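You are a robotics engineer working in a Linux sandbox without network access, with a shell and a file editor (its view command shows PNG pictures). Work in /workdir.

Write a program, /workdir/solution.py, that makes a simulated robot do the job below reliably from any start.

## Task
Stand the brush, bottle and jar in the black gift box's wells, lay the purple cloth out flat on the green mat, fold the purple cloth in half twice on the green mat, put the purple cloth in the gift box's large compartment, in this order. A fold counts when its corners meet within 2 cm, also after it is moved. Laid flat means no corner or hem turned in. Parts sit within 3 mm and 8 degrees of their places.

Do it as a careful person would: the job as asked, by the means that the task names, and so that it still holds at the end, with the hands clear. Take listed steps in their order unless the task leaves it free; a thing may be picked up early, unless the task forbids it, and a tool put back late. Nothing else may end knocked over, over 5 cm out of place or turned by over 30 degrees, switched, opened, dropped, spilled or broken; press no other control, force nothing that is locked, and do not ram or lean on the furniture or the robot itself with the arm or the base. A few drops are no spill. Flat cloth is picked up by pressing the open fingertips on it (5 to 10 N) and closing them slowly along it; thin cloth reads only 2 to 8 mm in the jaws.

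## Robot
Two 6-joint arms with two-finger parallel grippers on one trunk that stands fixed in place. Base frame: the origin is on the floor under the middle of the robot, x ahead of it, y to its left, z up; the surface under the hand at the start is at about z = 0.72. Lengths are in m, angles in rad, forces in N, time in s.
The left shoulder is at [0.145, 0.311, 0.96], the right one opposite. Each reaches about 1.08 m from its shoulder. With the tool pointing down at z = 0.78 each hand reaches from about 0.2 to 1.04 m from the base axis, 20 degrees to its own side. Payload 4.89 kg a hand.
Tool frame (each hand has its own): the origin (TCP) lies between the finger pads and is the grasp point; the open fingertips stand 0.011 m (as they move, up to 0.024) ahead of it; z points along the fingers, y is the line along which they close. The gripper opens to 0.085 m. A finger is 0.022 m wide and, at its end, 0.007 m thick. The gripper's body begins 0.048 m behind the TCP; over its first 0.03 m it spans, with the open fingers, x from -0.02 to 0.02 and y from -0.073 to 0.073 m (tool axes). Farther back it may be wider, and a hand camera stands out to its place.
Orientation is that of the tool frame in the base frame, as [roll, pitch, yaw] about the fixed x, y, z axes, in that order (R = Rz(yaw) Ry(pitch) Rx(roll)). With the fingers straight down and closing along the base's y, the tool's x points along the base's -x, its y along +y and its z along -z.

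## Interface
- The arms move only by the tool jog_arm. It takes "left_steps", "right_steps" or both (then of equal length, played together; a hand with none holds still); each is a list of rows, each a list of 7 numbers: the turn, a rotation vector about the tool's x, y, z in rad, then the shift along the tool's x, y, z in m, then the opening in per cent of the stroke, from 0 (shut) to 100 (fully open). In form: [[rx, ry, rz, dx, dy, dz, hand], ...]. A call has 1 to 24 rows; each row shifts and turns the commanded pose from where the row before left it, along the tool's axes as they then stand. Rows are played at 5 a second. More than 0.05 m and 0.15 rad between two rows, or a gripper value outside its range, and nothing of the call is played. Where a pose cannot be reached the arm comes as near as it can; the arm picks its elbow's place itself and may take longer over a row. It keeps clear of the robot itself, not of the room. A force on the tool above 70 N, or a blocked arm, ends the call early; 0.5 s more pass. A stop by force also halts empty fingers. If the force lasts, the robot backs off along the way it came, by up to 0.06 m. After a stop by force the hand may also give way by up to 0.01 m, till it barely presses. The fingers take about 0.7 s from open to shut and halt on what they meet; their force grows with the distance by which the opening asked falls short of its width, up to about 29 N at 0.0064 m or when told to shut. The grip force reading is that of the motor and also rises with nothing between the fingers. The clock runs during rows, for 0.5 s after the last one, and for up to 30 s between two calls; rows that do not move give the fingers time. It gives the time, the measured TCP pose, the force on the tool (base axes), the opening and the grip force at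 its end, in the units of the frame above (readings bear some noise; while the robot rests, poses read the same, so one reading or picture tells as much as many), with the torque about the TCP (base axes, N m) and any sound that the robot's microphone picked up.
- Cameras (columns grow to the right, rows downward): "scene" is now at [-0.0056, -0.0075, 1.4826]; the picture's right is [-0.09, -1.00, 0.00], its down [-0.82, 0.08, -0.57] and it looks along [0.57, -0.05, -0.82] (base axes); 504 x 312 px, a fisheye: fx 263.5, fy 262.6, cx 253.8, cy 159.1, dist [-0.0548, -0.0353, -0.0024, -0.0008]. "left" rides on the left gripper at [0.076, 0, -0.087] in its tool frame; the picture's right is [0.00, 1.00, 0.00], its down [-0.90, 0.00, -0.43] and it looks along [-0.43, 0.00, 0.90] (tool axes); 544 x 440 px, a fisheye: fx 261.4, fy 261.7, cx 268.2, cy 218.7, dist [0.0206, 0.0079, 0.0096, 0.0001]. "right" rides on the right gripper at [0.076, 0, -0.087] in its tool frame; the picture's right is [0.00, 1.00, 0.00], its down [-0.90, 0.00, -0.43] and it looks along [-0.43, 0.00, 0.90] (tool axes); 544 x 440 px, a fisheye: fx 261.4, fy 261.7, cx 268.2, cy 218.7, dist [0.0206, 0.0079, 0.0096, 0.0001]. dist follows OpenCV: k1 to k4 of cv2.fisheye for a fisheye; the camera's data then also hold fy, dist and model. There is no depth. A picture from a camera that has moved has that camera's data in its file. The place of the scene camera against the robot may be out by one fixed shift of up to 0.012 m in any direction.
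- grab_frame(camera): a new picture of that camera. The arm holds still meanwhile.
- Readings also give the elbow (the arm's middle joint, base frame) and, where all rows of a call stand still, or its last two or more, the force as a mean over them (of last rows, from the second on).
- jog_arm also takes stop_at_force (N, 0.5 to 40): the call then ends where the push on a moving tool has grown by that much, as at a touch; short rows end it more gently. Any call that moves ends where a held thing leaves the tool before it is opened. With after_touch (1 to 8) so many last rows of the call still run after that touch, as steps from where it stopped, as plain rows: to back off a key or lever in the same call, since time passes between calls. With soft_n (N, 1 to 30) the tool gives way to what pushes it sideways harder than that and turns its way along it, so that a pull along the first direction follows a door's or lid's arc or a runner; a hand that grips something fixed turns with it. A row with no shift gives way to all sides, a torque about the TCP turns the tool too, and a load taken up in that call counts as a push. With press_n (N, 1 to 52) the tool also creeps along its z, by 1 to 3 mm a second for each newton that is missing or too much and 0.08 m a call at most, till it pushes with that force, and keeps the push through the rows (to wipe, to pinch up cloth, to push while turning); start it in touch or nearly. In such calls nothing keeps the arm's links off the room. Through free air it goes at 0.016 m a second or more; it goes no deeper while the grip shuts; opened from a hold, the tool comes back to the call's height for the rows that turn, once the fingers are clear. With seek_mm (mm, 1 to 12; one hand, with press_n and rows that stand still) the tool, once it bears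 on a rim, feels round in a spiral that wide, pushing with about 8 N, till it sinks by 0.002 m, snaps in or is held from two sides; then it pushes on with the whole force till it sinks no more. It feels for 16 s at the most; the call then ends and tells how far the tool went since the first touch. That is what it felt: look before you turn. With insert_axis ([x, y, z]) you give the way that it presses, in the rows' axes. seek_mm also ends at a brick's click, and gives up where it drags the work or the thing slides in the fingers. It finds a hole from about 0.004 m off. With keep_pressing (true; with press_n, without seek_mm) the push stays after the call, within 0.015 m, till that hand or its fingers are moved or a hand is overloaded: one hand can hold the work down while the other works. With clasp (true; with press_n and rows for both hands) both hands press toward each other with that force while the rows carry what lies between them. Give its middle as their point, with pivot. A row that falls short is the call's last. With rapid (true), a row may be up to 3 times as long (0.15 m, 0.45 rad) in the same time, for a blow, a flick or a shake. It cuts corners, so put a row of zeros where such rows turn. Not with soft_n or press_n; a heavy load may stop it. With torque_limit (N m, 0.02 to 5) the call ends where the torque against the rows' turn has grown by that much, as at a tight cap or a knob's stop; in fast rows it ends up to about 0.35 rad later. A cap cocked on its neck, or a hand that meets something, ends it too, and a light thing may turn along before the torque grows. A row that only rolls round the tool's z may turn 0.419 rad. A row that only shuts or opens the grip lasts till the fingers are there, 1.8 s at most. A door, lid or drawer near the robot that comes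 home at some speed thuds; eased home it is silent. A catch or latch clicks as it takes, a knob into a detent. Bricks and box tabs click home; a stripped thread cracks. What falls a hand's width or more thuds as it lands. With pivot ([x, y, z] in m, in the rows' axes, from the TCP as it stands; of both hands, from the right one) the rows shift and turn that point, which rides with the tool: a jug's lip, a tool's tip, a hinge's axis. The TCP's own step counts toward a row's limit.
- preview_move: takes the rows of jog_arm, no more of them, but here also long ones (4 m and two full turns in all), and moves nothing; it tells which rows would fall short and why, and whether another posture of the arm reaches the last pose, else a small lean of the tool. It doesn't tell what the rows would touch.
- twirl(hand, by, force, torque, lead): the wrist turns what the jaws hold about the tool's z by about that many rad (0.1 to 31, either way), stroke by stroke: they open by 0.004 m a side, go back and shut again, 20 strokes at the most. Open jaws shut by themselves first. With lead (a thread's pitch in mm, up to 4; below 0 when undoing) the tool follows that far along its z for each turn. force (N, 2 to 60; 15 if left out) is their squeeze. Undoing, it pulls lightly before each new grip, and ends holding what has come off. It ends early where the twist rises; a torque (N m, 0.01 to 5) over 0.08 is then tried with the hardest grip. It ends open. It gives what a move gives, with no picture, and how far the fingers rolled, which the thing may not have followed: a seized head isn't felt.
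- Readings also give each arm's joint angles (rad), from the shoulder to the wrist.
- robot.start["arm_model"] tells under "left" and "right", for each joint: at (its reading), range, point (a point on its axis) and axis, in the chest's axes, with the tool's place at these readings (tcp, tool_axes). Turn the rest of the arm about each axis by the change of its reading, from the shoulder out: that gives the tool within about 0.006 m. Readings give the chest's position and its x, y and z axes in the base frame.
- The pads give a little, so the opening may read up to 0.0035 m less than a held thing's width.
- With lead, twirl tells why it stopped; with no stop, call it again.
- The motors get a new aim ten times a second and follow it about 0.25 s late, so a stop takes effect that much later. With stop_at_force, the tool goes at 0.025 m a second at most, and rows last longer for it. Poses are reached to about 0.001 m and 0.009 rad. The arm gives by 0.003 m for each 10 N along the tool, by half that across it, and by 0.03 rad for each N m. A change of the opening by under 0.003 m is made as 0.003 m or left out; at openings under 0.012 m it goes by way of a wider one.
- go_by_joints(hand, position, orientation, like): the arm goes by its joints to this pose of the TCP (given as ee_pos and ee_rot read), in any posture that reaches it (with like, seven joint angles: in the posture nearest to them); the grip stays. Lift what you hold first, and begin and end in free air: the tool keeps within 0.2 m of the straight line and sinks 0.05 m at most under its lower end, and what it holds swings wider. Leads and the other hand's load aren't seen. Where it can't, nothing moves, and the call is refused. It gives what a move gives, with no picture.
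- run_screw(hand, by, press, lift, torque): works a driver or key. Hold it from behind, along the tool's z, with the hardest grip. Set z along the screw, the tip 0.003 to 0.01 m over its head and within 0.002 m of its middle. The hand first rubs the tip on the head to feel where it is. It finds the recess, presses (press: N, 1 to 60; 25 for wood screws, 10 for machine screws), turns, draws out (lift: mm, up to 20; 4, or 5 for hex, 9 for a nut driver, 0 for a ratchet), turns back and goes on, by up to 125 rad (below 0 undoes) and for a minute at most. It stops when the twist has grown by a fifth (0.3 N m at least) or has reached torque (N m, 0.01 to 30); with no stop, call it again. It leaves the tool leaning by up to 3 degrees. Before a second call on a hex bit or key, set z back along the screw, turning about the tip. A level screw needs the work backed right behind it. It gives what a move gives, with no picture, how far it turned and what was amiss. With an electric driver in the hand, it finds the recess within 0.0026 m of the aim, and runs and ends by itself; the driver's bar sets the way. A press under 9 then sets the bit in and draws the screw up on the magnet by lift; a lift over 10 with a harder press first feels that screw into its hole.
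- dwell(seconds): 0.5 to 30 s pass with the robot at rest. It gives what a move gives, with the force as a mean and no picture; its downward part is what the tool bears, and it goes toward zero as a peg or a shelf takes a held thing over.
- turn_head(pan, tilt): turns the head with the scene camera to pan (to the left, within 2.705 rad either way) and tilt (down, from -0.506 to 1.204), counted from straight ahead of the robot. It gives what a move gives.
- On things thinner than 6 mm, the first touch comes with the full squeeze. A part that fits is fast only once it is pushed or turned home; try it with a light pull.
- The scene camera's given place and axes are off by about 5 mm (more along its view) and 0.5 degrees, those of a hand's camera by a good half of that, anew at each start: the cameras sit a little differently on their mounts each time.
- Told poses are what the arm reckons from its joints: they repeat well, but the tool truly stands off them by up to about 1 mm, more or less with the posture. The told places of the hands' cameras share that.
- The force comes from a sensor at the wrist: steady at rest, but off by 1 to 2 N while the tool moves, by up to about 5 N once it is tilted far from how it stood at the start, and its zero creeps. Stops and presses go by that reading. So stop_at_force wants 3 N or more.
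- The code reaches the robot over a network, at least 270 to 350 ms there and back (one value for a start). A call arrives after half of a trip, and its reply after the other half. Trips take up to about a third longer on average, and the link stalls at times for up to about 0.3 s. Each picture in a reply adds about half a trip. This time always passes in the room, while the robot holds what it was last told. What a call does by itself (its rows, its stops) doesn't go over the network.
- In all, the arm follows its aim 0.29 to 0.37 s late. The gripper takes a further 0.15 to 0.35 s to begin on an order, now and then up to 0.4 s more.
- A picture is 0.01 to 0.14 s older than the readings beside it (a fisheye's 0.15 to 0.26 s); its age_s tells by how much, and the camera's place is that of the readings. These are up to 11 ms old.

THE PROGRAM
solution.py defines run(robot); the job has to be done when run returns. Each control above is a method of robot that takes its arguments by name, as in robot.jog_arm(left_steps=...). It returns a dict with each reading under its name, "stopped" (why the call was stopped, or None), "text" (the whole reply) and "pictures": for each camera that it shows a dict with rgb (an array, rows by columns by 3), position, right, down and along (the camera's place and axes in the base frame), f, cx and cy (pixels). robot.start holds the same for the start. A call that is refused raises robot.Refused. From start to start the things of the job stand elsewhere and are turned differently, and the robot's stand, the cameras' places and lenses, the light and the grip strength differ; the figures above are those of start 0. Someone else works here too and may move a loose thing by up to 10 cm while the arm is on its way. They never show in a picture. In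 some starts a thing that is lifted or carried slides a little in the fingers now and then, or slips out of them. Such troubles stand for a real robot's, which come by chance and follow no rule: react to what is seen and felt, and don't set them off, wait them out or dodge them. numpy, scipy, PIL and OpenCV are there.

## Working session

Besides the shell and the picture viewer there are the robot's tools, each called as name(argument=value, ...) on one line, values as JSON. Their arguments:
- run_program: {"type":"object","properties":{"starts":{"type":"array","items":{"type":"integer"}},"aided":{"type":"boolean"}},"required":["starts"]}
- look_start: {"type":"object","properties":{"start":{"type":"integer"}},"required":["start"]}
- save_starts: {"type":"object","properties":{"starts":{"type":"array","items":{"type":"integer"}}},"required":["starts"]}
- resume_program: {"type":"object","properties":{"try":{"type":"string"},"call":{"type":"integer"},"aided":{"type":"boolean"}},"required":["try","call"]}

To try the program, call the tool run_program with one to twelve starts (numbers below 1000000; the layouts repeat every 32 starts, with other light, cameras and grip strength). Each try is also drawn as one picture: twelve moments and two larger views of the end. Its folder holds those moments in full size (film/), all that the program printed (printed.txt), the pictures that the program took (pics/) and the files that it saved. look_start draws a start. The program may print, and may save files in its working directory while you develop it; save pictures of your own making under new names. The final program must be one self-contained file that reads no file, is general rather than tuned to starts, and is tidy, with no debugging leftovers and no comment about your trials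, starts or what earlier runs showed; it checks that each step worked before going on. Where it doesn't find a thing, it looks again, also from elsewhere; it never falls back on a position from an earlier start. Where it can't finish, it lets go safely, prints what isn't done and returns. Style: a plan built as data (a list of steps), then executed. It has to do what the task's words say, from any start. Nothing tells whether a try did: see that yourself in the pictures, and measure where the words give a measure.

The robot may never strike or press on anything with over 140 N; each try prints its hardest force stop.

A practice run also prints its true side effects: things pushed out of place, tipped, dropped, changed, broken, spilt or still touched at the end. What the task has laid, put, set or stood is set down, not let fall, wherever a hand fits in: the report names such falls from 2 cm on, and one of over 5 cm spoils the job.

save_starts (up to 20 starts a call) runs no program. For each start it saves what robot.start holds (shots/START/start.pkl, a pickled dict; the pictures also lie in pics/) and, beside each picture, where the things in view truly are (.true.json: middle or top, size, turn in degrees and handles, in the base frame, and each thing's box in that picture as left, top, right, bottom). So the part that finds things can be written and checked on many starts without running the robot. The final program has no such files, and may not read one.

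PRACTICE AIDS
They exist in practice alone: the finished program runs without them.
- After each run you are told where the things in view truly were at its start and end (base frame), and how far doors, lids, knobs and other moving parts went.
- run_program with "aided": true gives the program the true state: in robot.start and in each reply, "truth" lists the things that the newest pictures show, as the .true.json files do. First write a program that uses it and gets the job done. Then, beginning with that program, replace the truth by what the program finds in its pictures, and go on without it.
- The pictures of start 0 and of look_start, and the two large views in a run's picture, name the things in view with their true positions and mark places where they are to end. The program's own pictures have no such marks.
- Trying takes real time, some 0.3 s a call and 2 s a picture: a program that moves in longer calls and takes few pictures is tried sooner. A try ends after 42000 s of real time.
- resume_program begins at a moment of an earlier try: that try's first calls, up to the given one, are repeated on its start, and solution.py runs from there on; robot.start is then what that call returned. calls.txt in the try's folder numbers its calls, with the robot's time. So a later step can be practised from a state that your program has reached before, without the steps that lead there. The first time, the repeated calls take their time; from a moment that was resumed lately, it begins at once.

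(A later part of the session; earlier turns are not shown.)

```bash
cd /workdir; cat dev/pinch.py; cat dev/cloth.py
```

```text
# ---------------------------------------------------------------- hands on the cloth

# The fingers are set down round `place`, `opening` apart along `inward`, and meet `shift` further that way.
# They may be turned off that line by up to `swing`, and are tipped to point inward by `tip`.
Pinch = namedtuple("Pinch", "place inward opening shift swing tip", defaults=[0.0, 0.0, 0.0])

# The fingers bear on the cloth with `press` while they close by `gather`; then they rise by `ease`, and shut.
Nip = namedtuple("Nip", "press gather ease", defaults=[STROKE, 0.0])


def pinch_at(edge, inward, margin, opening, swing=0.7):
    """A pinch whose outer finger starts `margin` inside the cloth's edge, while the inner one stands still."""
    return Pinch(edge + (margin + opening / 2) * inward, inward, opening, opening / 2, swing)


def tipped(turn, lead, tip):
    """A hand's yaw and lean with its fingers tipped to point back from the way `lead`, which lowers the finger ahead."""
    axes = turned(at_height(leftward(lead), 0) * tip) @ frame_of(pose((0, 0), 0, turn[0], turn[1:])).axes
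    q = pose_of(Frame((0, 0, 0), axes))
    return np.append(turn[0] + wrap(q[3] - turn[0]), q[4:])


def trailing(hang, run):
    """A path of (way still to go, height) that sweeps the hem of hanging cloth along for `run`, and lays it out."""
    return [(hang + run + 0.02, hang + 0.03), (hang + run, hang - 0.008),
            (0.9 * hang + 0.25 * run, 0.9 * hang - 0.008), (0.45 * hang, 0.42 * hang)]


class Pincher:
    """Looks at the cloth, pinches it up, carries it and lets it go."""

    def __init__(self, room):
        self.room, self.arms = room, room.arms
        self.seen_at = None

    def holds(self, hand):
        return self.arms.grip[hand] == 0 and self.arms.opening(hand) > 0.0012

    def holding(self):
        return [hand for hand in HANDS if self.holds(hand)]

    def fingertips(self, hand):
        return self.arms.frame(hand)(UP * fingertip(self.arms.opening(hand)))

    def watch(self, hand, xy, height=0.33, turns=(0.0,), z=TABLE + 0.002):
        """The cloth's outline as one hand's camera shows it from above xy, or None."""
        room, arms, views = self.room, self.arms, []
        for turn in sorted(turns, reverse=bool(arms.pose(hand)[3] > arms.azimuth(hand, xy))):
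            yaw = arms.azimuth(hand, xy) + turn
            over = pose(xy + heading(yaw) * (0.066 - 0.12 * height), TABLE + height, yaw)
            room.bring({hand: over}, STROKE, staying=self.holding())
            views.append(arms.look(hand))
        return cloth_outline(views, xy, z=z)

    def find(self, height=0.33, **how):
        """The whole outline of the cloth, which lies free; looked for ever further afield."""
        room, xy = self.room, self.seen_at
        elsewhere = [room.spot(room.middle + out, along) for along in (-0.3, 0.05, 0.4) for out in (0.1, -0.12)]
        if xy is None:
            outline = cloth_outline(room.head_views(), room.mat, 0.8, 0.004)
            xy = elsewhere.pop(0) if outline is None else outline.centre
        for _ in range(10):
            outline = self.watch(room.handiest(xy), xy, height, **how)
            if outline is not None and not outline.cut_off:
                self.seen_at = outline.centre
                return outline
            if outline is not None:
                xy, height = outline.centre, min(height + 0.05, 0.45)
            elif elsewhere:
                xy, height = elsewhere.pop(0), 0.38
        self.seen_at = None
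        raise Trouble("the purple cloth is not in sight")

    def tips_at(self, xy, height, turn, opening):
        """The pose with this yaw and lean that has the fingertips over xy, the lowest of them `height` above the table."""
        axes = frame_of(pose(xy, 0, turn[0], turn[1:])).axes
        rise = np.abs(axes[2, :2]) @ (0.011, opening / 2 + 0.007)
        return np.append(at_height(xy, TABLE + height + rise) - axes[:, 2] * fingertip(opening), turn)

    def leaning(self, hand, xy, height, turn=(0.0, 0.0, 0.0), opening=0.0, line=None):
        """The same, leaning further where the arm needs it: along `line` if a little will do, else outward."""
        outward, steps = unit(xy - self.arms.shoulder[hand][:2]), np.arange(0, 0.9 + 2 * min(height, 0.15), 0.02)[:, None]
        leans = steps * outward if line is None else np.vstack([steps[:40] * line * np.sign(line @ outward), steps * outward])
        for lean in leans:
            q = self.tips_at(xy, height, turn + np.append(0, lean), opening)
            if self.arms.stretch(hand, q) <= 0:
                break
        return q

    def reaching(self, hand, xy, height, turn, opening=0.0, line=None):
        """The same, and higher where the gripper would meet something."""
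        obstacles = self.room.obstacles()
        for extra in np.arange(0, 0.1, 0.004):
            q = self.leaning(hand, xy, height + extra, turn, opening, line)
            if self.arms.clear_of(hand, q, opening, obstacles) > -0.003:
                break
        return q

    def awkward(self, poses, across=np.eye(2)):
        """How ill it suits the arms to have the hands at these poses; only their lean `across` counts."""
        arms, obstacles = self.arms, self.room.obstacles()
        reached = {hand: arms.within_reach(hand, q) for hand, q in poses.items()}
        cost = 20 * max(0.045 - arms.apart(reached), 0) if len(poses) > 1 else 0.0
        for hand, q in reached.items():
            tool = frame_of(q)
            free = arms.clear_of(hand, shifted(q, z=0.02 * abs(tool.axes[2, 1])), 0.04, obstacles)
            nearest = min(q[0], tool(-UP * arms.WRIST_BACK)[0] + 0.03)
            cost += 2 * length(q[4:] @ across) ** 2 + 40 * length(q[:2] - poses[hand][:2]) + 5 * max(arms.twist(hand, poses[hand]) - 2.6, 0) \
                + 8 * max(arms.cramp(hand, q) + 0.02, 0) + 8 * max(0.3 - nearest, 0) + 80 * max(0.01 - free, 0)
        return cost

    def pinch_poses(self, hand, pinch, turn, least):
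        """The ways to set both fingertips down for a pinch that is to be turned later, each with its cost."""
        arms, obstacles, xy = self.arms, self.room.obstacles(), pinch.place
        swings = [swing for swing in (0.0, -0.2, 0.2, -0.4, 0.4, -0.7, 0.7) if abs(swing) <= pinch.swing]
        for swing, side in itertools.product(swings, (-1, 1)):
            yaw = arms.unwound(hand, pose(xy, TABLE, bearing(pinch.inward) + swing + side * np.pi / 2))[3]
            way = heading(yaw) * np.sign(heading(yaw) @ (xy - arms.shoulder[hand][:2]))
            way *= -1 if arms.cramp(hand, pose(xy, TABLE + 0.02)) > 0 else 1
            for lean in way * (way @ least + np.arange(0, 0.9, 0.04)[:, None]):
                q = self.tips_at(xy, self.room.floor(xy), tipped(np.append(yaw, lean), -pinch.inward, pinch.tip), pinch.opening)
                if arms.stretch(hand, shifted(q, z=0.015)) <= -0.004 and arms.cramp(hand, q) <= 0:
                    free = arms.clear_of(hand, q, pinch.opening, obstacles)
                    twist = max(arms.twist(hand, q), arms.twist(hand, shifted(q, yaw=turn)))
                    if free > 0.004 and twist < arms.ROLL - 0.1:
                        yield 2 * abs(swing) + length(lean) + 0.15 * twist + 50 * max(0.01 - free, 0), q
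                    break

    def gap_after(self, pinches, poses):
        """The room between the arms once these pinches are made, and lifted a little."""
        arms, holders = self.arms, {hand: self.arms.pose(hand) for hand in self.holding()}
        if len({**holders, **poses}) < 2:
            return np.inf
        return min(arms.apart({**holders, **{hand: arms.within_reach(hand, shifted(q, pinches[hand].shift * pinches[hand].inward, z))
                                             for hand, q in poses.items()}}) for z in (0.0, 0.12))

    def best_poses(self, pinches, turn=0.0):
        """How awkward the pinches are at the least, and the poses for them; None if they cannot be made.

        Hands that come close lean their wrists apart.
        """
        middle, best = np.mean([pinch.place for pinch in pinches.values()], 0), (np.inf, None)
        for lean in (0.0, 0.15, 0.3)[:2 * len(pinches) - 1]:
            choices = itertools.product(*(self.pinch_poses(hand, pinch, turn, lean * unit(middle - pinch.place)) for hand, pinch in pinches.items()))
            for cost, poses in sorted(((sum(costs), dict(zip(pinches, poses))) for costs, poses in (zip(*each) for each in choices)),
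                                      key=lambda each: each[0])[:40]:
                if cost < best[0]:
                    gap = self.gap_after(pinches, poses)
                    cost += 20 * max(0.03 - gap, 0)
                    if gap > -0.005 and cost < best[0]:
                        best = (cost, poses)
            if best[0] < 0.9 and self.gap_after(pinches, best[1]) > 0.03:
                break
        return best

    def easiest(self, pinches):
        """The pinches shared out among the hands in the least awkward way."""
        shares = [dict(zip(hands, pinches)) for hands in (HANDS, HANDS[::-1])]
        return min(shares, key=lambda share: self.best_poses(share)[0])

    def still_there(self, hand, outline, xy):
        """Whether the hand's camera shows the cloth round xy where the outline has it."""
        view, chart = self.arms.look(hand), Chart(xy, 0.07, 0.005, TABLE + 0.003)
        depth = outline.depth(chart.points[..., :2].reshape(-1, 2)).reshape(chart.size, -1)
        telling = view.shows(chart.points) & (np.abs(depth) > 0.007)
        wrong = ((view.sample(purpleness(view), chart.points) > 0) != (depth > 0))[telling]
        wrong.sum() > 3 and DBG.log("     still there", wrong.sum(), telling.sum())  # dbg
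        return wrong.sum() <= 0.05 * telling.sum() + 3

    def approach(self, poses, openings, outline=None):
        """Bring the fingertips to just above their places; given an outline, see that the cloth has not been moved."""
        arms, obstacles = self.arms, self.room.obstacles()
        heights = {hand: next((z for z in (0.07, 0.1) if arms.clear_of(hand, shifted(q, z=z), STROKE, obstacles) > 0.008), 0.13) for hand, q in poses.items()}
        self.room.bring({hand: shifted(q, z=heights[hand]) for hand, q in poses.items()}, STROKE, staying=self.holding())
        if outline and not all(self.still_there(hand, outline, q[:2]) for hand, q in poses.items()):
            raise Trouble("the purple cloth has been moved")
        arms.set_grips(openings, 1)
        arms.move({hand: [shifted(q, z=0.035), shifted(q, z=0.016)] for hand, q in poses.items()}, rest=2)

    def touch_down(self, hands, force=4):
        """Lower the hands till one of them bears."""
        self.arms.move({hand: [shifted(self.arms.pose(hand), z=-0.035)] for hand in hands}, step=0.008, stop_at_force=force)

    def stroking(self, hand, inward, gaps, shift):
        """Rows that set the fingers to these gaps along the table, and move the hand inward by `shift` of each change."""
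        q, line = self.arms.pose(hand), self.arms.frame(hand).axes[:, 1]
        level = line[:2] * np.sign(line[:2] @ inward)
        return [(shifted(q, level * shift * (gaps[0] - gap), fingertip(gap) - fingertip(gaps[0]) - abs(line[2]) * (gaps[0] - gap) / 2), gap) for gap in gaps]

    def close_fingers(self, pinches, by, rise=0.0, **options):
        """Close the fingers along the cloth till they are nearer `by` so much than they were set down, or shut."""
        spans = {hand: (min(self.arms.opening(hand), pinch.opening), max(pinch.opening - by, 0.0)) for hand, pinch in pinches.items()}
        count = max(int(np.ceil(np.ptp(span) / 0.0055)) for span in spans.values())
        shares = np.concatenate([np.zeros(2 if rise else 4), np.linspace(0, 1, count + 1), np.ones(3)])
        rows = {hand: self.stroking(hand, pinch.inward, np.interp(shares, (0, 1), spans[hand]), pinch.shift / pinch.opening)
                for hand, pinch in pinches.items()}
        return self.arms.play({hand: [(shifted(q, z=rise), gap) for q, gap in rows[hand]] for hand in rows}, **options)

    def nip(self, pinches, how):
        """Press the open fingertips on the cloth, close them along it and lift; returns the hands that missed."""
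        arms = self.arms
        self.touch_down(pinches)
        if how.gather and self.close_fingers(pinches, how.gather, press_n=how.press):
            self.close_fingers(pinches, how.gather, press_n=how.press)
        DBG.log("     press", tuple(how), [(hand, arms.readings[hand + "_force"], arms.readings[hand + "_moment"], round(float(self.fingertips(hand)[2] - TABLE), 4), arms.opening(hand)) for hand in pinches])  # dbg
        if how.ease:
            self.close_fingers(pinches, STROKE, how.ease)
            DBG.log("     shut", [(hand, arms.readings[hand + "_force"], round(float(self.fingertips(hand)[2] - TABLE), 4), arms.opening(hand)) for hand in pinches])  # dbg
        with contextlib.suppress(Slip):
            arms.move({hand: [shifted(arms.pose(hand), z=0.015)] for hand in pinches}, step=0.008, rest=1)
        DBG.log("     nip", [(hand, arms.pose(hand)[3:].round(2).tolist(), arms.opening(hand), arms.squeeze(hand)) for hand in pinches])  # dbg
        return [hand for hand in pinches if not self.holds(hand)]

    def pinch(self, pinches, outline=None, turn=0.0, how=Nip(7)):
        """Take hold of the cloth. With an outline, that is done exactly there; else a hand that misses has a wider try."""
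        arms, poses = self.arms, self.best_poses(pinches, turn)[1]
        if poses is None:
            raise Trouble("there is no room to pinch the purple cloth")
        self.approach(poses, {hand: pinches[hand].opening for hand in poses}, outline)
        missed = self.nip(pinches, how)
        if missed and outline is None:
            wider = {hand: pinches[hand]._replace(opening=pinches[hand].opening + 0.012, shift=pinches[hand].shift * 1.25) for hand in missed}
            arms.set_grips({hand: wider[hand].opening for hand in missed})
            arms.move({hand: [shifted(poses[hand], pinch.shift / 4 * pinch.inward, 0.016)] for hand, pinch in wider.items()}, rest=1)
            missed = self.nip(wider, Nip(how.press + 2))
        elif missed and how.gather:
            self.unpinch({hand: pinch.inward for hand, pinch in pinches.items()}, 0.055, 0.0)
        if missed:
            raise Trouble("the fingers missed the purple cloth")

    def carry(self, legs, **options):
        """Take the hands through legs of {hand: pose}, and see that they still hold the cloth."""
        self.arms.move({hand: [leg[hand] for leg in legs] for hand in legs[0]}, **options)
        if not all(self.holds(hand) for hand in legs[0]):
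            raise Slip("the purple cloth slipped from the fingers")

    def legs(self, ends, turns, lead, path, **how):
        """The poses along a path of (way still to go, height, tip) to `ends`, with each hand's yaw and lean as in `turns`."""
        return [{hand: self.reaching(hand, end - lead * back, height, tipped(turns[hand], lead, sum(tip)), **how)
< truncated lines 241-302 >
...0.165 * abs(room.out[0]) - 0.15 * abs(room.left[0])
            strain = max(self.arms.stretch(hand, pose(centre + 0.15 * room.out, TABLE + 0.03)) for hand in HANDS)
            cramp = max(self.arms.cramp(hand, pose(centre - 0.16 * room.out, TABLE + 0.03)) for hand in HANDS)
            return 2.5 * max(cramp + 0.03, 0) + 30 * max(0.035 - free_from(obstacles, centre, room.out, (0.19, 0.22)), 0) + 15 * max(0.33 - nearest, 0) \
                + 3 * max(strain + 0.02, 0) + length(centre - (0.5, 0.0))
        outs = np.sign(room.middle) * np.linspace(0.0, 0.36, 25)
        return room.spot(*min(itertools.product(outs, np.linspace(-0.2, 0.2, 21)), key=cost))

    def turn_abreast(self, left, right):
        """The turn that brings hands at these two places side by side."""
        return wrap(bearing(self.room.left) - bearing(left[:2] - right[:2]))

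    def beside(self, xy, span, turn=0.0):
        return {hand: xy + side * span / 2 * heading(bearing(self.room.left) + turn) for hand, side in zip(HANDS, (1, -1))}

    def abreast(self, xy, span, height, turns):
        """Both hands side by side over xy."""
        return self.hands.legs(self.beside(xy, span), turns, self.room.out, [(0.0, height)])[0]

    def stretch(self, xy, height):
        """Lift the cloth with both hands and draw it just taut; returns the hands' distance and how they are turned."""
        arms, hands = self.arms, self.hands
        left, right = map(hands.fingertips, HANDS)
        turn, span, legs = self.turn_abreast(left, right), max(length(left - right) - 0.005, 0.11), []
        for share in np.linspace(0, 1, 2 + int(abs(turn) / 0.6)):
            turns = {hand: np.append(arms.pose(hand)[3] + share * turn, arms.pose(hand)[4:] * (1 - share ** 2)) for hand in HANDS}
            ends = self.beside((left + right)[:2] / 2, span, (share - 1) * turn)
            legs += hands.legs(ends, turns, self.room.out, [(0.0, 0.1 + 0.05 * share)])
        hands.carry(legs + [self.abreast(xy, span, height, turns)])
        free = OTHER[self.room.box_hand]
        hands.carry([{free: self.abreast(xy, min(span + 0.3, 0.86 - span), height, turns)[free]}], step=0.006, stop_at_force=3.5)
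        taut = length(hands.fingertips("left") - hands.fingertips("right"))
        DBG.log("     span", round(span, 3), round(taut, 3)); DBG.held("taut", arms, HANDS, self.room.out)  # dbg
        return taut, turns

    def set_down(self, finish, span, turns, lead, run):
        """Draw the stretched cloth out up to `finish`, and smooth out the corners that were held."""
        hands, ends = self.hands, self.beside(finish, span)
        inwards = {hand: -unit(lead + side * self.room.left) for hand, side in zip(HANDS, (1, -1))}
        back = {hand: ends[hand] + 0.012 * inwards[hand] for hand in HANDS}
        hands.draw_out(hands.legs(ends, turns, lead, trailing(0.25, run) + [(0.025, 0.045), (0.0, 0.032)])
                       + hands.legs(back, turns, lead, [(0.0, 0.01)], opening=0.06))
        hands.unpinch(inwards, 0.06, 0.6)
        self.drawn = lead

    def spread(self, lead):
        """Stretch the cloth between both hands, shake it and draw it out on the free table."""
        hands, middle = self.hands, self.work_spot()
        hands.seen_at = middle + 0.03 * lead
        span, turns = self.stretch(middle, 0.38)
        hands.carry([self.abreast(middle, span - 0.01, 0.38, turns)])
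        hands.shake(HANDS)
        self.set_down(middle + 0.15 * lead, span - 0.008, turns, lead, 0.05)

    def lay_on_mat(self, lead):
        """Stretch the cloth by the corners of a hem and draw it out on the mat, that hem ahead."""
        self.hands.seen_at = self.mat_spot()
        finish = self.hands.seen_at + lead * (SIDE / 2 - 0.04)
        span, turns = self.stretch(finish - lead * 0.33, 0.33)
        self.set_down(finish, span - 0.006, turns, lead, 0.12)

    def iron(self, outline):
        """Stroke outward the corner that is drawn in most; with the other corner of the near or far hem, if that can be done."""
        hands, worst = self.hands, outline.faults.argmax()
        partner = max(((worst + 1) % 4, worst - 1), key=lambda i: abs((outline.corners[i] - outline.corners[worst]) @ self.room.left))
        strokes = [pinch_at(outline.corners[i], -outline.outward[i], -0.001, 0.07)._replace(tip=-0.025) for i in (worst, partner)]
        for count in (2, 1):
            share = hands.easiest(strokes[:count])
            cost, poses = hands.best_poses(share)
            if poses and (cost < 1.8 or count == 1):
                DBG.log("     iron", count, worst, round(cost, 2))  # dbg
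                hands.approach({hand: shifted(q, share[hand].inward * 0.029, 0.006) for hand, q in poses.items()}, dict.fromkeys(poses, 0.012))
                hands.unpinch({hand: stroke.inward for hand, stroke in share.items()}, 0.07, 0.5)
                return True
        return False

    def slide(self, outline):
        """Press on the open cloth near both sides, and draw it to its place on the mat; False if that cannot be done."""
        room, hands, arms, goal = self.room, self.hands, self.arms, self.mat_spot()
        (right, left), (near, far) = outline.halving(room.left), outline.halving(room.out)
        ahead, turn = 0.38 * unit(goal - outline.middle) @ room.out, self.turn_abreast(left, right)
        starts = {hand: outline.middle + 0.8 * (side - outline.middle) + ahead * (far - near) for hand, side in zip(HANDS, (left, right))}
        ends = {hand: goal + turned(UP * turn)[:2, :2] @ (start - outline.middle) * 1.01 for hand, start in starts.items()}
        yaws = {hand: arms.azimuth(hand, (starts[hand] + ends[hand]) / 2) for hand in HANDS}
        first, last = ({hand: hands.reaching(hand, places[hand], 0.001, (yaws[hand] + by, 0, 0)) for hand in HANDS}
                       for places, by in ((starts, 0.0), (ends, turn)))
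        free = min(free_from(room.obstacles(), xy, room.out, (SIDE / 2, SIDE / 2)) for xy in np.linspace(outline.middle, goal, 5)[1:-1])
        if abs(turn) > 0.4 or free < 0.005 or max(hands.awkward(first), hands.awkward(last)) > 1.5:
            return False
        DBG.log("     slide", goal - outline.middle, round(turn, 2), hands.awkward(first), hands.awkward(last))  # dbg
        hands.approach(first, dict.fromkeys(HANDS, 0.012), outline)
        hands.touch_down(HANDS, 3)
        hands.seen_at = goal
        arms.play({hand: [(arms.pose(hand), 0.012)] * 3 for hand in HANDS}, press_n=4)
        arms.move({hand: [shifted(last[hand], z=arms.place(hand)[2] - first[hand][2])] for hand in HANDS}, step=0.015, press_n=4)
        arms.move({hand: [shifted(arms.pose(hand), z=0.05)] for hand in HANDS})
        return True

    def trail(self, hand):
        """Let the cloth hang from one hand and draw it out on the free table, away from the box."""
        room, arms, hands, middle = self.room, self.arms, self.hands, self.work_spot()
        middle += room.to_box * max(0.0, -0.12 - (middle - room.mat) @ room.to_box)
        yaw, hands.seen_at = arms.pose(hand)[3], middle - 0.05 * room.to_box

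        def at(ahead, height):
            return {hand: hands.reaching(hand, middle - room.to_box * ahead, height, (yaw, 0, 0))}
        room.bring({}, staying=[hand])
        hands.carry([{hand: arms.raised(hand, TABLE + 0.4)}, at(-0.05, 0.47)])
        hands.shake([hand])
        last = [at(0.13, 0.09), at(0.16, 0.016)] if hand == room.box_hand else [at(0.19, 0.04), at(0.26, 0.016)]
        hands.carry([at(-0.19, 0.39), at(-0.06, 0.28)] + last)

    def take_any(self, hands, pinches):
        """Make the first of the pinches that one of these hands can get at."""
        shares = [{hand: pinch} for hand in hands for pinch in pinches]
        self.hands.pinch(next((share for share in shares if self.hands.best_poses(share)[1]), shares[0]))

    def edge_pinch(self, outline, tip, toward):
        """A pinch along the very edge beside a tip, which takes only the outermost of several layers."""
        edge, way = outline.beside(tip.place, toward, 0.037)
        inward = max(leftward(way), -leftward(way), key=lambda side: outline.depth([edge + 0.01 * side])[0])
        return Pinch(edge + 0.004 * inward, way, 0.04, 0.0, 0.2)

    def take_up(self, outline, by_edge):
        """Take a heap with one hand, at a tip or by the edge beside one."""
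        room = self.room
        tips = sorted(outline.tips(), key=lambda tip: 0.05 * abs(tip.angle - 1.4) - length(tip.place - outline.centre)
                      + room.dice.uniform(0, 0.03) * by_edge)
        DBG.state("heap", room, outline, marks=[tips[0].place])  # dbg
        self.take_any([OTHER[room.box_hand], room.box_hand],
                      [self.edge_pinch(outline, tip, outline.centre + room.dice.normal(size=2)) if by_edge
                       else pinch_at(tip.place, tip.inward, 0.007, 0.048) for tip in tips])

    def open_out(self, hand):
        """Trail the cloth from the hand that holds it, take its far end with the other, and spread it."""
        hands = self.hands
        self.trail(hand)
        if hand == self.room.box_hand:
            return
        grip = hands.fingertips(hand)[:2]
        outline = hands.watch(OTHER[hand], grip + 0.3 * self.room.to_box, 0.28)
        if outline is None:
            raise Trouble("the purple cloth does not trail from the hand")
        tips = sorted(outline.tips(2.6), key=lambda tip: -length(tip.place - grip))
        pinches = [pinch_at(tip.place, tip.inward, 0.007, 0.048) for tip in tips]
        if length(tips[0].place - grip) > SIDE + 0.005:
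            pinches[:0] = [self.edge_pinch(outline, tip, grip) if V["edge"] else pinch_at(tip.place, tip.inward, 0.003, 0.04) for tip in outline.shoulders(grip)]
        DBG.state("kite", self.room, outline, marks=[pinches[0].place]); DBG.log("     kite length", round(length(tips[0].place - grip), 3))  # dbg
        self.take_any([OTHER[hand]], pinches)
        self.spread(self.room.out)

    def best_hem(self, outline, idle):
        """The pinches at the ends of the likeliest hem, their turn, the way to lead and the doubt; or None.

        The longer no headway has been made, the more the choice is left to chance.
        """
        room, best = self.room, (3.7, None)
        for doubt, ends in sorted(outline.hems(), key=lambda each: each[0])[:5]:
            behind = [0.0 if self.drawn is None else (outline.centre - end.place) @ self.drawn for end in ends]
            cost = doubt + 1.0 - (8 * max(behind) if self.drawn is not None and outline.share < 0.93 else 4 * outline.share - 2)
            cost += room.dice.uniform(-0.3, 0.3) * idle
            pinches = [pinch_at(end.place, end.inward, *((0.013, 0.044) if outline.share > 0.8 else (0.009, 0.04))) for end in ends]
            if outline.share < 0.58 and max(behind) > 0.05:
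                apex = np.argmax(behind)
                pinches[apex] = self.edge_pinch(outline, ends[apex], ends[1 - apex].place)
                cost -= 8 * (abs(unit(ends[0].place - ends[1].place) @ self.drawn) - 0.7).clip(-0.1, 0.1)
            for lead, (left, right) in ((room.out, pinches[::-1]), (-room.out, pinches)):
                turn, held = self.turn_abreast(left.place, right.place), dict(left=left, right=right)
                if abs(turn) < 1.9 and cost < best[0]:
                    total = cost + 0.3 * (self.hands.best_poses(held, turn)[0] + abs(turn) + (not self.ends_on_mat(lead)))
                    if total < best[0]:
                        best = (total, (held, turn, lead, doubt))
        DBG.log("     best hem", round(best[0], 2), "idle", idle, best[1] and (round(best[1][1], 2), best[1][2], round(best[1][3], 2)))  # dbg
        return best[1]

    def ends_on_mat(self, lead):
        """Whether there is table enough before the mat to draw the cloth onto it that way."""
        return self.room.middle * (lead @ self.room.out) < 0

    def put_down(self):
        """Lower whatever the hands still hold of the cloth to the table, and let go."""
        arms, hands = self.arms, self.hands
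        for _ in range(3):
            with contextlib.suppress(Trouble):
                high = [hand for hand in hands.holding() if arms.place(hand)[2] > TABLE + 0.07]
                if high:
                    arms.move({hand: [hands.reaching(hand, hands.fingertips(hand)[:2], 0.03, (arms.pose(hand)[3], 0, 0))] for hand in high})
                shut = [hand for hand in HANDS if arms.grip[hand] == 0]
                if shut:
                    hands.let_go(shut)
                return

    def lay_flat(self, attempt):
        arms, hands = self.arms, self.hands
        self.drawn, widest, idle, takes, touches, stubborn, leeway = None, 0.0, 0, 0, 0, 0, 0.005 + 0.01 * attempt
        for _ in range(36):
            if DBG.now() > V["cap"]: raise SystemExit  # dbg
            try:
                if len(hands.holding()) == 1 and arms.place(hands.holding()[0])[2] > TABLE + 0.12:
                    arms.set_grips({OTHER[hands.holding()[0]]: STROKE})
                    self.open_out(hands.holding()[0])
                self.put_down()
                outline = hands.find()
                if outline.share > 0.93 and outline.flaw() < 0.027:
                    DBG.state("rough", self.room, outline, 0.18)  # dbg
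                    placed = self.room.within_mat(outline.points) > 0.006
                    if placed and outline.flaw() < leeway:
                        return
                    touches, leeway = touches + 1, leeway + placed * np.interp(leeway, (0.009, 0.011, 0.018), (0.0015, 0.0005, 0.0))
                    if touches <= 4 and (self.iron if placed else self.slide)(outline):
                        continue
                    stubborn += placed
                idle = 0 if outline.share > min(widest + 0.04, 0.93) else idle + 1
                widest, touches = max(widest, outline.share), 0
                hem = self.best_hem(outline, idle) if idle < 1 + (outline.share > 0.56) + 3 * (outline.share > 0.7) and outline.share > 0.3 else None
                if hem is None or stubborn == 2:
                    self.take_up(outline, by_edge=takes % 2 == 1)
                    widest, takes, stubborn = 0.0, takes + 1, 0
                    self.open_out(hands.holding()[0])
                    continue
                pinches, turn, lead, doubt = hem
                DBG.state("hem", self.room, outline, marks=[each.place for each in pinches.values()])  # dbg
                hands.pinch(pinches, turn=turn)
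                self.drawn = None
                (self.lay_on_mat if doubt < 1.0 and outline.share > 0.55 and self.ends_on_mat(lead) else self.spread)(lead)
            except Trouble as trouble:
                DBG.log("TROUBLE", trouble)  # dbg
                if isinstance(trouble, Stuck):
                    self.put_down()
                    self.room.park()
        raise Trouble("the purple cloth does not come flat")
```

```bash
cd /workdir; cat dev/core.py dev/arms.py
```

```text
import contextlib
import copy
import functools
import itertools
from collections import namedtuple

import cv2
import numpy as np
from scipy import ndimage, optimize
from scipy.spatial.transform import Rotation

HANDS = ("left", "right")
OTHER = {"left": "right", "right": "left"}
TABLE = 0.72
UP = np.array([0.0, 0.0, 1.0])


class Trouble(Exception):
    """A step did not work out and has to be taken up again."""


# ---------------------------------------------------------------- geometry

def unit(v):
    v = np.asarray(v, float)
    return v / (np.linalg.norm(v) + 1e-12)


def length(v):
    return float(np.linalg.norm(v))


def wrap(angle, period=2 * np.pi):
    return (angle + period / 2) % period - period / 2


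def heading(angle):
    return np.array([np.cos(angle), np.sin(angle)])


def bearing(v):
    return float(np.arctan2(v[1], v[0]))


def leftward(v):
    return np.array([-v[1], v[0]])


def turned(vector):
    return Rotation.from_rotvec(vector).as_matrix()


def at_height(xy, z):
    xy = np.asarray(xy, float)
    return np.concatenate([xy, np.full(xy.shape[:-1] + (1,), z)], -1)


class Frame:
    """A place with three axes."""

    def __init__(self, place, axes):
        self.place, self.axes = np.asarray(place, float), np.asarray(axes, float)

    def __call__(self, points):
        return np.asarray(points, float) @ self.axes.T + self.place

    def __mul__(self, other):
        return Frame(self(other.place), self.axes @ other.axes)

    def inverse(self):
        return Frame(-self.place @ self.axes, self.axes.T)

    def nudged(self, change):
        """Shifted by the first three numbers and turned by the last three, in the base's axes."""
        return Frame(self.place + change[:3], turned(change[3:]) @ self.axes)

    def tilt(self):
        return float(np.arccos(np.clip(self.axes[2, 2], -1, 1)))


def pose(xy, z, yaw=0.0, lean=(0.0, 0.0)):
    """A hand's pose: its place, the way its camera faces, and the way its fingers lean off plumb."""
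    return np.array([xy[0], xy[1], z, yaw, lean[0], lean[1]], float)


def shifted(q, xy=(0.0, 0.0), z=0.0, yaw=0.0):
    return q + pose(xy, z, yaw)


def frame_of(q):
    return Frame(q[:3], turned([q[5], -q[4], 0.0]) @ turned(UP * q[3]) @ np.diag([-1.0, 1.0, -1.0]))


def pose_of(frame):
    along = frame.axes[:, 2]
    lean = unit(along[:2]) * np.arccos(np.clip(-along[2], -1, 1))
    plumb = turned([-lean[1], lean[0], 0.0]) @ frame.axes
    return pose(frame.place, frame.place[2], bearing(-plumb[:2, 0]), lean)


def refine(misfit, start, steps, rounds, scale=np.inf):
    """Gauss-Newton on misfit(x), which counts less and less beyond `scale`."""
    x = np.array(start, float)
    for _ in range(rounds):
        now = misfit(x)
        slopes = np.stack([misfit(x + step) - now for step in np.diag(steps)], 1)
        weights = 1 / np.sqrt(1 + (now / scale) ** 2)
        change = np.linalg.lstsq(slopes * weights[:, None], -now * weights, rcond=1e-4)[0]
        x += change / max(1.0, np.abs(change).max() / 12) * steps
        if np.abs(change).max() < 0.1:
            break
    return x


# ---------------------------------------------------------------- cameras

class View:
    """One fisheye picture with its camera's place."""

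    WIDEST = 1.35            # the angle off its axis up to which the lens is described
    tinge = (0.0, 0.0)  # dbg

    def __init__(self, picture, opening, tinge):
        self.rgb = np.ascontiguousarray(picture["rgb"])
        self.place = np.array(picture["position"], float)
        self.axes = np.array([picture["right"], picture["down"], picture["along"]], float).T
        self.focal = np.array([picture["f"], picture.get("fy", picture["f"])], float)
        self.middle = np.array([picture["cx"], picture["cy"]], float)
        self.dist = np.array(picture.get("dist", np.zeros(4)), float)
        self.opening, self.tinge = opening, tinge

    def remounted(self, error):
        """The same view from a camera that sits off by `error` (shift and turn in its own axes)."""
        view = copy.copy(self)
        view.place, view.axes = self.place + self.axes @ error[:3], self.axes @ turned(error[3:])
        return view

    def _bend(self, t):
        k, s = self.dist, t * t
        return t * (1 + s * (k[0] + s * (k[1] + s * (k[2] + s * k[3]))))

    def project(self, points):
        q = (np.asarray(points, float) - self.place) @ self.axes
        r = np.hypot(q[..., 0], q[..., 1]) + 1e-12
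        t = np.minimum(np.arctan2(r, q[..., 2]), self.WIDEST)
        return q[..., :2] * (self._bend(t) / r)[..., None] * self.focal + self.middle

    def cast(self, points, z):
        """Where the points appear on the level z."""
        rays = np.asarray(points, float) - self.place
        return (self.place + rays * ((z - self.place[2]) / np.minimum(rays[..., 2:], -1e-3)))[..., :2]

    def sample(self, image, points):
        px = self.project(points).astype(np.float32)
        return cv2.remap(image, px[..., 0], px[..., 1], cv2.INTER_LINEAR)

    def tints(self):
        """The logarithms of red over green, of blue over green, and of the brightness."""
        red, green, blue = np.log(cv2.GaussianBlur(self.rgb.astype(np.float32), (0, 0), 0.7) + 6).transpose(2, 0, 1)
        return red - green - self.tinge[0], blue - green - self.tinge[1], (red + green + blue) / 3

    def shows(self, points):
        """Which of the points lie in the picture, and not behind the camera's own gripper."""
        rows, columns = self.rgb.shape[:2]
        px = self.project(points)
        across, down = np.moveaxis((px - self.middle) / self.focal, -1, 0)
        seen = (px > 1).all(-1) & (px < (columns - 2, rows - 2)).all(-1) & (np.hypot(across, down) < 1.03)
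        if self.opening is not None:
            across, gap = np.abs(across), self.opening / 0.27
            seen &= (down < 0.05 + 0.7 * self.opening) | (across < gap - 0.02) & (down < 0.52) \
                | (across > gap + 0.14 + 1.2 * np.maximum(down - 0.1, 0)) & (down < 0.3)
        return seen


class Chart:
    """A square grid on a level; its columns run along x, its rows along y."""

    def __init__(self, centre, half, cell, z=TABLE):
        self.cell, self.z = cell, z
        self.size = int(round(2 * half / cell))
        self.origin = np.asarray(centre[:2], float) - half
        self.points = at_height(self.place(np.stack(np.meshgrid(*[np.arange(self.size)] * 2), -1)), z)

    def place(self, cells):
        return self.origin + np.asarray(cells, float) * self.cell

    def cells(self, xy):
        return (np.asarray(xy, float) - self.origin) / self.cell

    def patches(self, mask):
        """The outlines of the mask's patches with their areas, largest first."""
        outlines = cv2.findContours(mask.astype(np.uint8), cv2.RETR_EXTERNAL, cv2.CHAIN_APPROX_NONE)[0]
        found = [(self.place(outline[:, 0]), cv2.contourArea(outline) * self.cell ** 2) for outline in outlines]
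        return sorted(found, key=lambda patch: -patch[1])


def rectangle_round(points):
    """The corners of the least rectangle round the points, anticlockwise."""
    corners = cv2.boxPoints(cv2.minAreaRect((points * 1000).astype(np.float32))).astype(float) / 1000
    return corners if leftward(corners[1] - corners[0]) @ (corners[2] - corners[1]) > 0 else corners[::-1]


# ---------------------------------------------------------------- the arms

STROKE = 0.085


def fingertip(opening):
    """How far the fingertips stand ahead of the TCP."""
    return 0.024 - 0.013 * (max(opening - 0.01, 0) / 0.075) ** 2


def gripper_blocks(opening):
    """The gripper with its camera as blocks (low and high corner) in the tool's frame, for y >= 0."""
    tip, gap = fingertip(opening), opening / 2
    return np.array([[(-0.011, gap, tip - 0.038), (0.011, gap + 0.0075, tip)],
                     [(-0.014, gap, tip - 0.045), (0.014, gap + 0.016, tip - 0.026)],
                     [(-0.02, gap, -0.048), (0.02, gap + 0.031, tip - 0.045)],
                     [(-0.02, 0, -0.078), (0.02, max(gap + 0.031, 0.06), -0.048)],
                     [(-0.042, 0, -0.3), (0.042, 0.046, -0.078)],
                     [(0.04, 0, -0.13), (0.1, 0.025, -0.078)]])


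def clearance(q, opening, points):
    """How far a gripper at q keeps from the points, and (but for its fingertips) from the table."""
    blocks, tool = gripper_blocks(opening), frame_of(q)
    middles, halves = blocks.mean(1), (blocks[:, 1] - blocks[:, 0]) / 2
    upward = tool.axes[2] * (1, np.sign(-tool.axes[2, 1]), 1)
    above = (q[2] + middles @ upward - halves @ np.abs(upward))[1:].min() - TABLE
    local = tool.inverse()(points)
    local[:, 1] = np.abs(local[:, 1])
    outside = np.abs(local[:, None] - middles) - halves
    apart = np.linalg.norm(np.maximum(outside, 0), axis=2) + np.minimum(outside.max(2), 0)
    return min(above - 0.01, apart.min(initial=1.0))


class Slip(Trouble):
    """What a hand held has left it."""


class Stuck(Trouble):
    """An arm cannot go where it was to."""


class Arms:
    """Both arms, moved through poses in the base frame."""

    UPPER_ARM, FOREARM = 0.425, 0.3922
    REACH = 0.800            # shoulder to first wrist joint, a little short of a straight elbow
    FOLDED = 0.195           # the same with the elbow bent as far as it goes
    WRIST_SIDE, WRIST_OUT, WRIST_BACK = 0.1333, 0.0997, 0.242
    ROLL = 2.9

    def __init__(self, robot):
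        self.robot = robot
        self.readings = dict(robot.start)
        self.grip = {hand: STROKE for hand in HANDS}
        self.mount = {camera: np.zeros(6) for camera in HANDS + ("scene",)}
        self.tinge = dict.fromkeys(self.mount, (0.0, 0.0))
        chest = np.array(robot.start["chest position"])
        self.shoulder = {hand: chest + robot.start["arm_model"][hand]["point"][0] for hand in HANDS}

    def call(self, control, **arguments):
        try:
            reply = getattr(self.robot, control)(**arguments)
        except self.robot.Refused as refusal:
            raise Trouble(f"{control} was refused: {refusal}") from None
        self.readings.update(reply)
        DBG.note(reply)  # dbg
        return reply

    def look(self, camera):
        picture = self.call("grab_frame", camera=camera)["pictures"][camera]
        view = View(picture, self.opening(camera) if camera in HANDS else None, self.tinge[camera]).remounted(self.mount[camera])
        DBG.saw(self, camera, view)  # dbg
        return view

    def place(self, hand):
        return np.array(self.readings[hand + "_ee_pos"], float)

    def frame(self, hand):
        return Frame(self.place(hand), Rotation.from_euler("xyz", self.readings[hand + "_ee_rot"]).as_matrix())

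    def opening(self, hand):
        return self.readings[hand + "_opening"]

    def squeeze(self, hand):
        return self.readings[hand + "_grasp_force"]

    def pose(self, hand):
        q = pose_of(self.frame(hand))
        roll = self.readings[hand + "_joint angles"][6] * (1 if hand == "left" else -1)
        about = self.posture(hand, q)[0] + roll
        q[3] = about + wrap(q[3] - about)
        return q

    def posture(self, hand, q):
        """The way the arm points with the hand at q, and how far out and up its forearm ends."""
        along = frame_of(q).axes[:, 2]
        wrist = q[:3] - self.WRIST_BACK * along - self.shoulder[hand]
        side = self.WRIST_SIDE * (1 if hand == "left" else -1)
        azimuth = bearing(wrist) + np.arcsin(np.clip(side / length(wrist[:2]), -1, 1))
        joint = wrist - self.WRIST_OUT * unit(np.cross(along, at_height(leftward(heading(azimuth)), 0)))
        return azimuth, np.array([joint[:2] @ heading(azimuth), joint[2]])

    def stretch(self, hand, q):
        """By how much q is too far for the arm."""
        return length(self.posture(hand, q)[1]) - self.REACH

    def cramp(self, hand, q):
        """By how much q is too near for the arm."""
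        return self.FOLDED - length(self.posture(hand, q)[1])

    def links(self, hand, q):
        """Points along the arm, from the shoulder to the wrist, with the hand at q."""
        azimuth, end = self.posture(hand, q)
        span = length(end)
        rise = np.arccos(np.clip((self.UPPER_ARM ** 2 + span ** 2 - self.FOREARM ** 2) / (2 * self.UPPER_ARM * span), -1, 1))
        in_plane = np.linspace(self.UPPER_ARM * heading(bearing(end) + rise), end, 6)
        points = self.shoulder[hand] + in_plane @ np.array([at_height(heading(azimuth), 0), UP])
        aside = at_height(leftward(heading(azimuth)), 0) * self.WRIST_SIDE * (-1 if hand == "left" else 1)
        upper_arm = np.linspace(self.shoulder[hand], points[0], 4) + aside
        return np.vstack([upper_arm, points, points[-1] + aside / 2, points[-1] + aside, frame_of(q)(-UP * self.WRIST_BACK)])

    def clear_of(self, hand, q, opening, points):
        """How far the gripper and the arm keep from the points, with the hand at q."""
        free = clearance(q, opening, points)
        if length(q[4:]) > 0.4:
            free = min(free, np.linalg.norm(self.links(hand, q)[7:, None] - points, axis=2).min() - 0.075)
        return free

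    def apart(self, poses):
        """How much room is left between the two arms with the hands at these poses."""
        gripper = np.array([(0, 0, 0), (0, 0.04, -0.06), (0, -0.04, -0.06), (0.08, 0, -0.1), (0, 0, -0.16)])
        radii = np.append(np.full(13, 0.065), [0.03, 0.04, 0.04, 0.04, 0.055])
        first, second = (np.vstack([self.links(hand, q), frame_of(q)(gripper)]) for hand, q in poses.items())
        return (np.linalg.norm(first[:, None] - second, axis=2) - radii[:, None] - radii).min()

    def azimuth(self, hand, xy):
        return self.posture(hand, pose(xy, TABLE))[0]

    def unwound(self, hand, q, period=2 * np.pi):
        """Of the poses that do the same as q, the one that turns the wrist least."""
        ahead = self.posture(hand, q)[0]
        return shifted(q, yaw=ahead + wrap(q[3] - ahead, period) - q[3])

    def twist(self, hand, q):
        return abs(q[3] - self.posture(hand, q)[0])

    def leaned(self, hand, q, way=None, most=1.2):
        """q, leaning further (outward, or along `way`) just enough to be reached; None if that fails."""
        way = unit(q[:2] - self.shoulder[hand][:2]) if way is None else way

        def excess(lean):
            return self.stretch(hand, q + pose((0, 0), 0, 0, way * lean))
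        if excess(0.0) <= 0:
            return q
        if excess(most) > 0:
            return None
        return q + pose((0, 0), 0, 0, way * optimize.brentq(excess, 0.0, most, xtol=1e-3))

    def drawn_in(self, hand, q):
        """q, drawn toward the shoulder as far as the arm needs to reach it."""
        inward = unit(self.shoulder[hand][:2] - q[:2])
        return next((near for near in (shifted(q, inward * by) for by in np.arange(0, 0.3, 0.01)) if self.stretch(hand, near) <= 0), q)

    def within_reach(self, hand, q):
        """The nearest pose to q that the arm reaches: leaning outward, and drawn in if that is too little."""
        inward = unit(self.shoulder[hand][:2] - q[:2])
        q = q + pose((0, 0), 0, 0, inward * np.clip(self.cramp(hand, q) / self.WRIST_BACK, 0, 0.5))
        most = max(np.interp(q[2] - TABLE, (0.1, 0.18), (0.9, 1.2)) - length(q[4:]), 0.01)
        for step in range(150):
            reached = self.leaned(hand, shifted(q, inward * 0.004 * step), most=most)
            if reached is not None:
                ahead = self.posture(hand, reached)[0]
                return shifted(reached, yaw=np.clip(q[3], ahead - self.ROLL, ahead + self.ROLL) - q[3])
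        return q

    def play(self, paths, **options):
        """Play one (pose, opening) a row for each hand named; returns why it stopped, or None."""
        rows = {hand: [] for hand in paths}
        for hand, path in paths.items():
            before = self.frame(hand)
            for q, opening in path:
                step = before.inverse() * frame_of(q)
                rows[hand].append([*Rotation.from_matrix(step.axes).as_rotvec(), *step.place, 100 * opening / STROKE])
                before = frame_of(q)
        count = len(next(iter(rows.values())))
        for first in range(0, count, 24):
            reply = self.call("jog_arm", **{hand + "_steps": rows[hand][first:first + 24] for hand in rows}, **options)
            for hand in rows:
                self.grip[hand] = paths[hand][min(first + 24, count) - 1][1]
            if reply.get("stopped"):
                "as much as was asked" in reply["stopped"] or DBG.log("stopped", reply["stopped"][:130])  # dbg
                return reply["stopped"]
        return None

    def paths(self, routes, step=0.045):
        """Each hand's poses, row by row and in step with the other, from where it is through its route."""
        def steps(first, last):
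            jumps = last - first
            count = max(np.linalg.norm(jumps[:, :3], axis=1).max() / step, np.linalg.norm(jumps[:, 3:], axis=1).max() / 0.13)
            return np.linspace(first, last, max(int(np.ceil(count - 0.01)), 1) + 1)[1:]

        rows = [np.array([self.pose(hand) for hand in routes])]
        for leg in range(max(len(route) for route in routes.values())):
            for row in steps(rows[-1], np.array([route[min(leg, len(route) - 1)] for route in routes.values()])):
                rows += list(steps(rows[-1], np.array([self.within_reach(hand, q) for hand, q in zip(routes, row)])))
        return dict(zip(routes, map(list, np.swapaxes(rows, 0, 1))))

    def least_gap(self, routes):
        """How near these routes bring the arms to each other, where that is nearer than they are."""
        still, paths = {hand: self.pose(hand) for hand in HANDS}, self.paths(routes)
        gaps = np.array([self.apart({**still, **dict(zip(paths, row))}) for row in zip(*paths.values())])
        return gaps[gaps < gaps[0] - 0.01].min(initial=np.inf)

    def move(self, routes, grips=None, step=0.045, rest=0, **options):
        """Take each hand named through its list of poses; returns why it stopped, or None."""
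        grips, paths = {**self.grip, **(grips or {})}, self.paths(routes, step)
        if self.least_gap(routes) < -0.025:
            raise Stuck("the arms would get in each other's way")
        paths = {hand: path[1:] + [path[-1]] * rest for hand, path in paths.items()}
        stopped = self.play({hand: [(q, grips[hand]) for q in path] for hand, path in paths.items()}, **options)
        if stopped and "left the tool" in stopped:
            raise Slip("it slipped from the fingers")
        shortfall = max(length(self.place(hand) - paths[hand][-1][:3]) for hand in paths)
        if shortfall > 0.006 and not stopped: DBG.log("SHORT", {h: (np.round(self.pose(h), 3), np.round(paths[h][-1], 3)) for h in paths}, self.readings["text"][:200])  # dbg
        if shortfall > 0.02 and "stop_at_force" not in options:
            raise Stuck("an arm was held up on its way")
        return stopped

    def go(self, hand, *route, grip=None, **options):
        return self.move({hand: route}, None if grip is None else {hand: grip}, **options)

    def set_grips(self, grips, rows=2):
        return self.play({hand: [(self.pose(hand), grip)] * rows for hand, grip in grips.items()})

    def raised(self, hand, z):
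        """The hand's pose, lifted to z if it is lower."""
        return shifted(self.pose(hand), z=max(0.0, z - self.place(hand)[2]))
```

```bash
cd /workdir; sed -n 225,330p dev/pinch.py; echo -------; sed -n 1,32p dev/cloth.py
```

```text
            arms.move({hand: [shifted(poses[hand], pinch.shift / 4 * pinch.inward, 0.016)] for hand, pinch in wider.items()}, rest=1)
            missed = self.nip(wider, Nip(how.press + 2))
        elif missed and how.gather:
            self.unpinch({hand: pinch.inward for hand, pinch in pinches.items()}, 0.055, 0.0)
        if missed:
            raise Trouble("the fingers missed the purple cloth")

    def carry(self, legs, **options):
        """Take the hands through legs of {hand: pose}, and see that they still hold the cloth."""
        self.arms.move({hand: [leg[hand] for leg in legs] for hand in legs[0]}, **options)
        if not all(self.holds(hand) for hand in legs[0]):
            raise Slip("the purple cloth slipped from the fingers")

    def legs(self, ends, turns, lead, path, **how):
        """The poses along a path of (way still to go, height, tip) to `ends`, with each hand's yaw and lean as in `turns`."""
        return [{hand: self.reaching(hand, end - lead * back, height, tipped(turns[hand], lead, sum(tip)), **how)
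                 for hand, end in ends.items()} for back, height, *tip in path]

    def draw_out(self, legs):
        self.carry(legs[:1], rest=2)
        self.carry(legs[1:], step=0.025)

    def shake(self, hands):
        arms, swing = self.arms, 0.09 * self.room.out
        arms.play({hand: [(arms.within_reach(hand, shifted(arms.pose(hand), -swing * k)), 0.0) for k in (1, 0, 1, 0, 0)]
                   for hand in hands}, rapid=True)

    def let_go(self, hands, opening=0.045, ahead=(0.0, 0.0), rise=0.0):
        arms = self.arms
        arms.play({hand: [(arms.within_reach(hand, shifted(arms.pose(hand), np.multiply(ahead, share), rise * share)), opening)
                          for share in (0.0, 0.0, 0.25, 0.5, 0.75, 1.0)] for hand in hands})
        arms.move({hand: [arms.pose(hand) - np.append(0.05 * arms.frame(hand).axes[:, 2], np.zeros(3))] for hand in hands}, step=0.02)

    def unpinch(self, inwards, opening, shift, press=4):
        """Press the fingertips down and open them, the hand moving outward by `shift` of that, which smooths a ridge."""
        arms = self.arms
        self.touch_down(inwards, 3)
        gaps = np.concatenate([[0.0], np.linspace(0.012, opening, 7), [opening]])
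        rows = {hand: self.stroking(hand, inward, gaps, shift) for hand, inward in inwards.items()}
        arms.play({hand: [(rows[hand][0][0], arms.grip[hand])] * 2 + rows[hand][1:] for hand in rows}, press_n=press)
        DBG.log("     unpinch", [(hand, np.round(arms.readings[hand + "_force"], 1), round(self.fingertips(hand)[2] - TABLE, 4)) for hand in inwards])  # dbg
        with contextlib.suppress(Slip):
            arms.move({hand: [shifted(arms.pose(hand), z=0.015)] for hand in inwards})
        arms.move({hand: [shifted(arms.pose(hand), z=0.035)] for hand in inwards})
-------

# ---------------------------------------------------------------- laying the cloth out flat

class Spreader:
    """Works the cloth from a heap to lying flat on the mat.

    The corner that trails when the cloth is drawn over the table comes to lie free; taken with the next
    corner along its hem, it lets the cloth hang open.
    """

    def __init__(self, hands):
        self.hands, self.room, self.arms = hands, hands.room, hands.arms
        self.drawn = None        # the way the cloth was last drawn over the table

    def mat_spot(self):
        """Where on the mat the cloth's middle is to lie: clear of the box, and handy for both arms."""
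        room, obstacles, lane = self.room, self.room.obstacles(), np.array([np.sign(self.room.middle) * 0.07, 0.0])

        def cost(offset):
            centre = room.spot(*offset)
            lean = max(length(self.hands.leaning(hand, centre + 0.125 * (room.out + side * room.left), 0.006)[4:])
                       for hand, side in zip(HANDS, (1, -1)))
            cramp = max(self.arms.cramp(hand, pose(centre + 0.125 * (side * room.left - room.out), TABLE + 0.03)) for hand, side in zip(HANDS, (1, -1)))
            margins = np.append(MAT / 2 - np.abs(offset) - SIDE / 2, free_from(obstacles, room.spot(*offset + lane), room.out, np.abs(lane) + SIDE / 2) - 0.015)
            return 1.5 * lean ** 2 + 3 * max(cramp, 0) + 12 * np.maximum(0.03 - margins, 0).sum() + length(centre - room.HANDY * room.out)
        return room.spot(*min(itertools.product(np.linspace(-0.055, 0.055, 9), np.linspace(-0.06, 0.06, 13)), key=cost))

    def work_spot(self):
        """The middle of a free stretch of table, handy for both arms."""
        room, obstacles = self.room, self.room.obstacles()

        def cost(offset):
```

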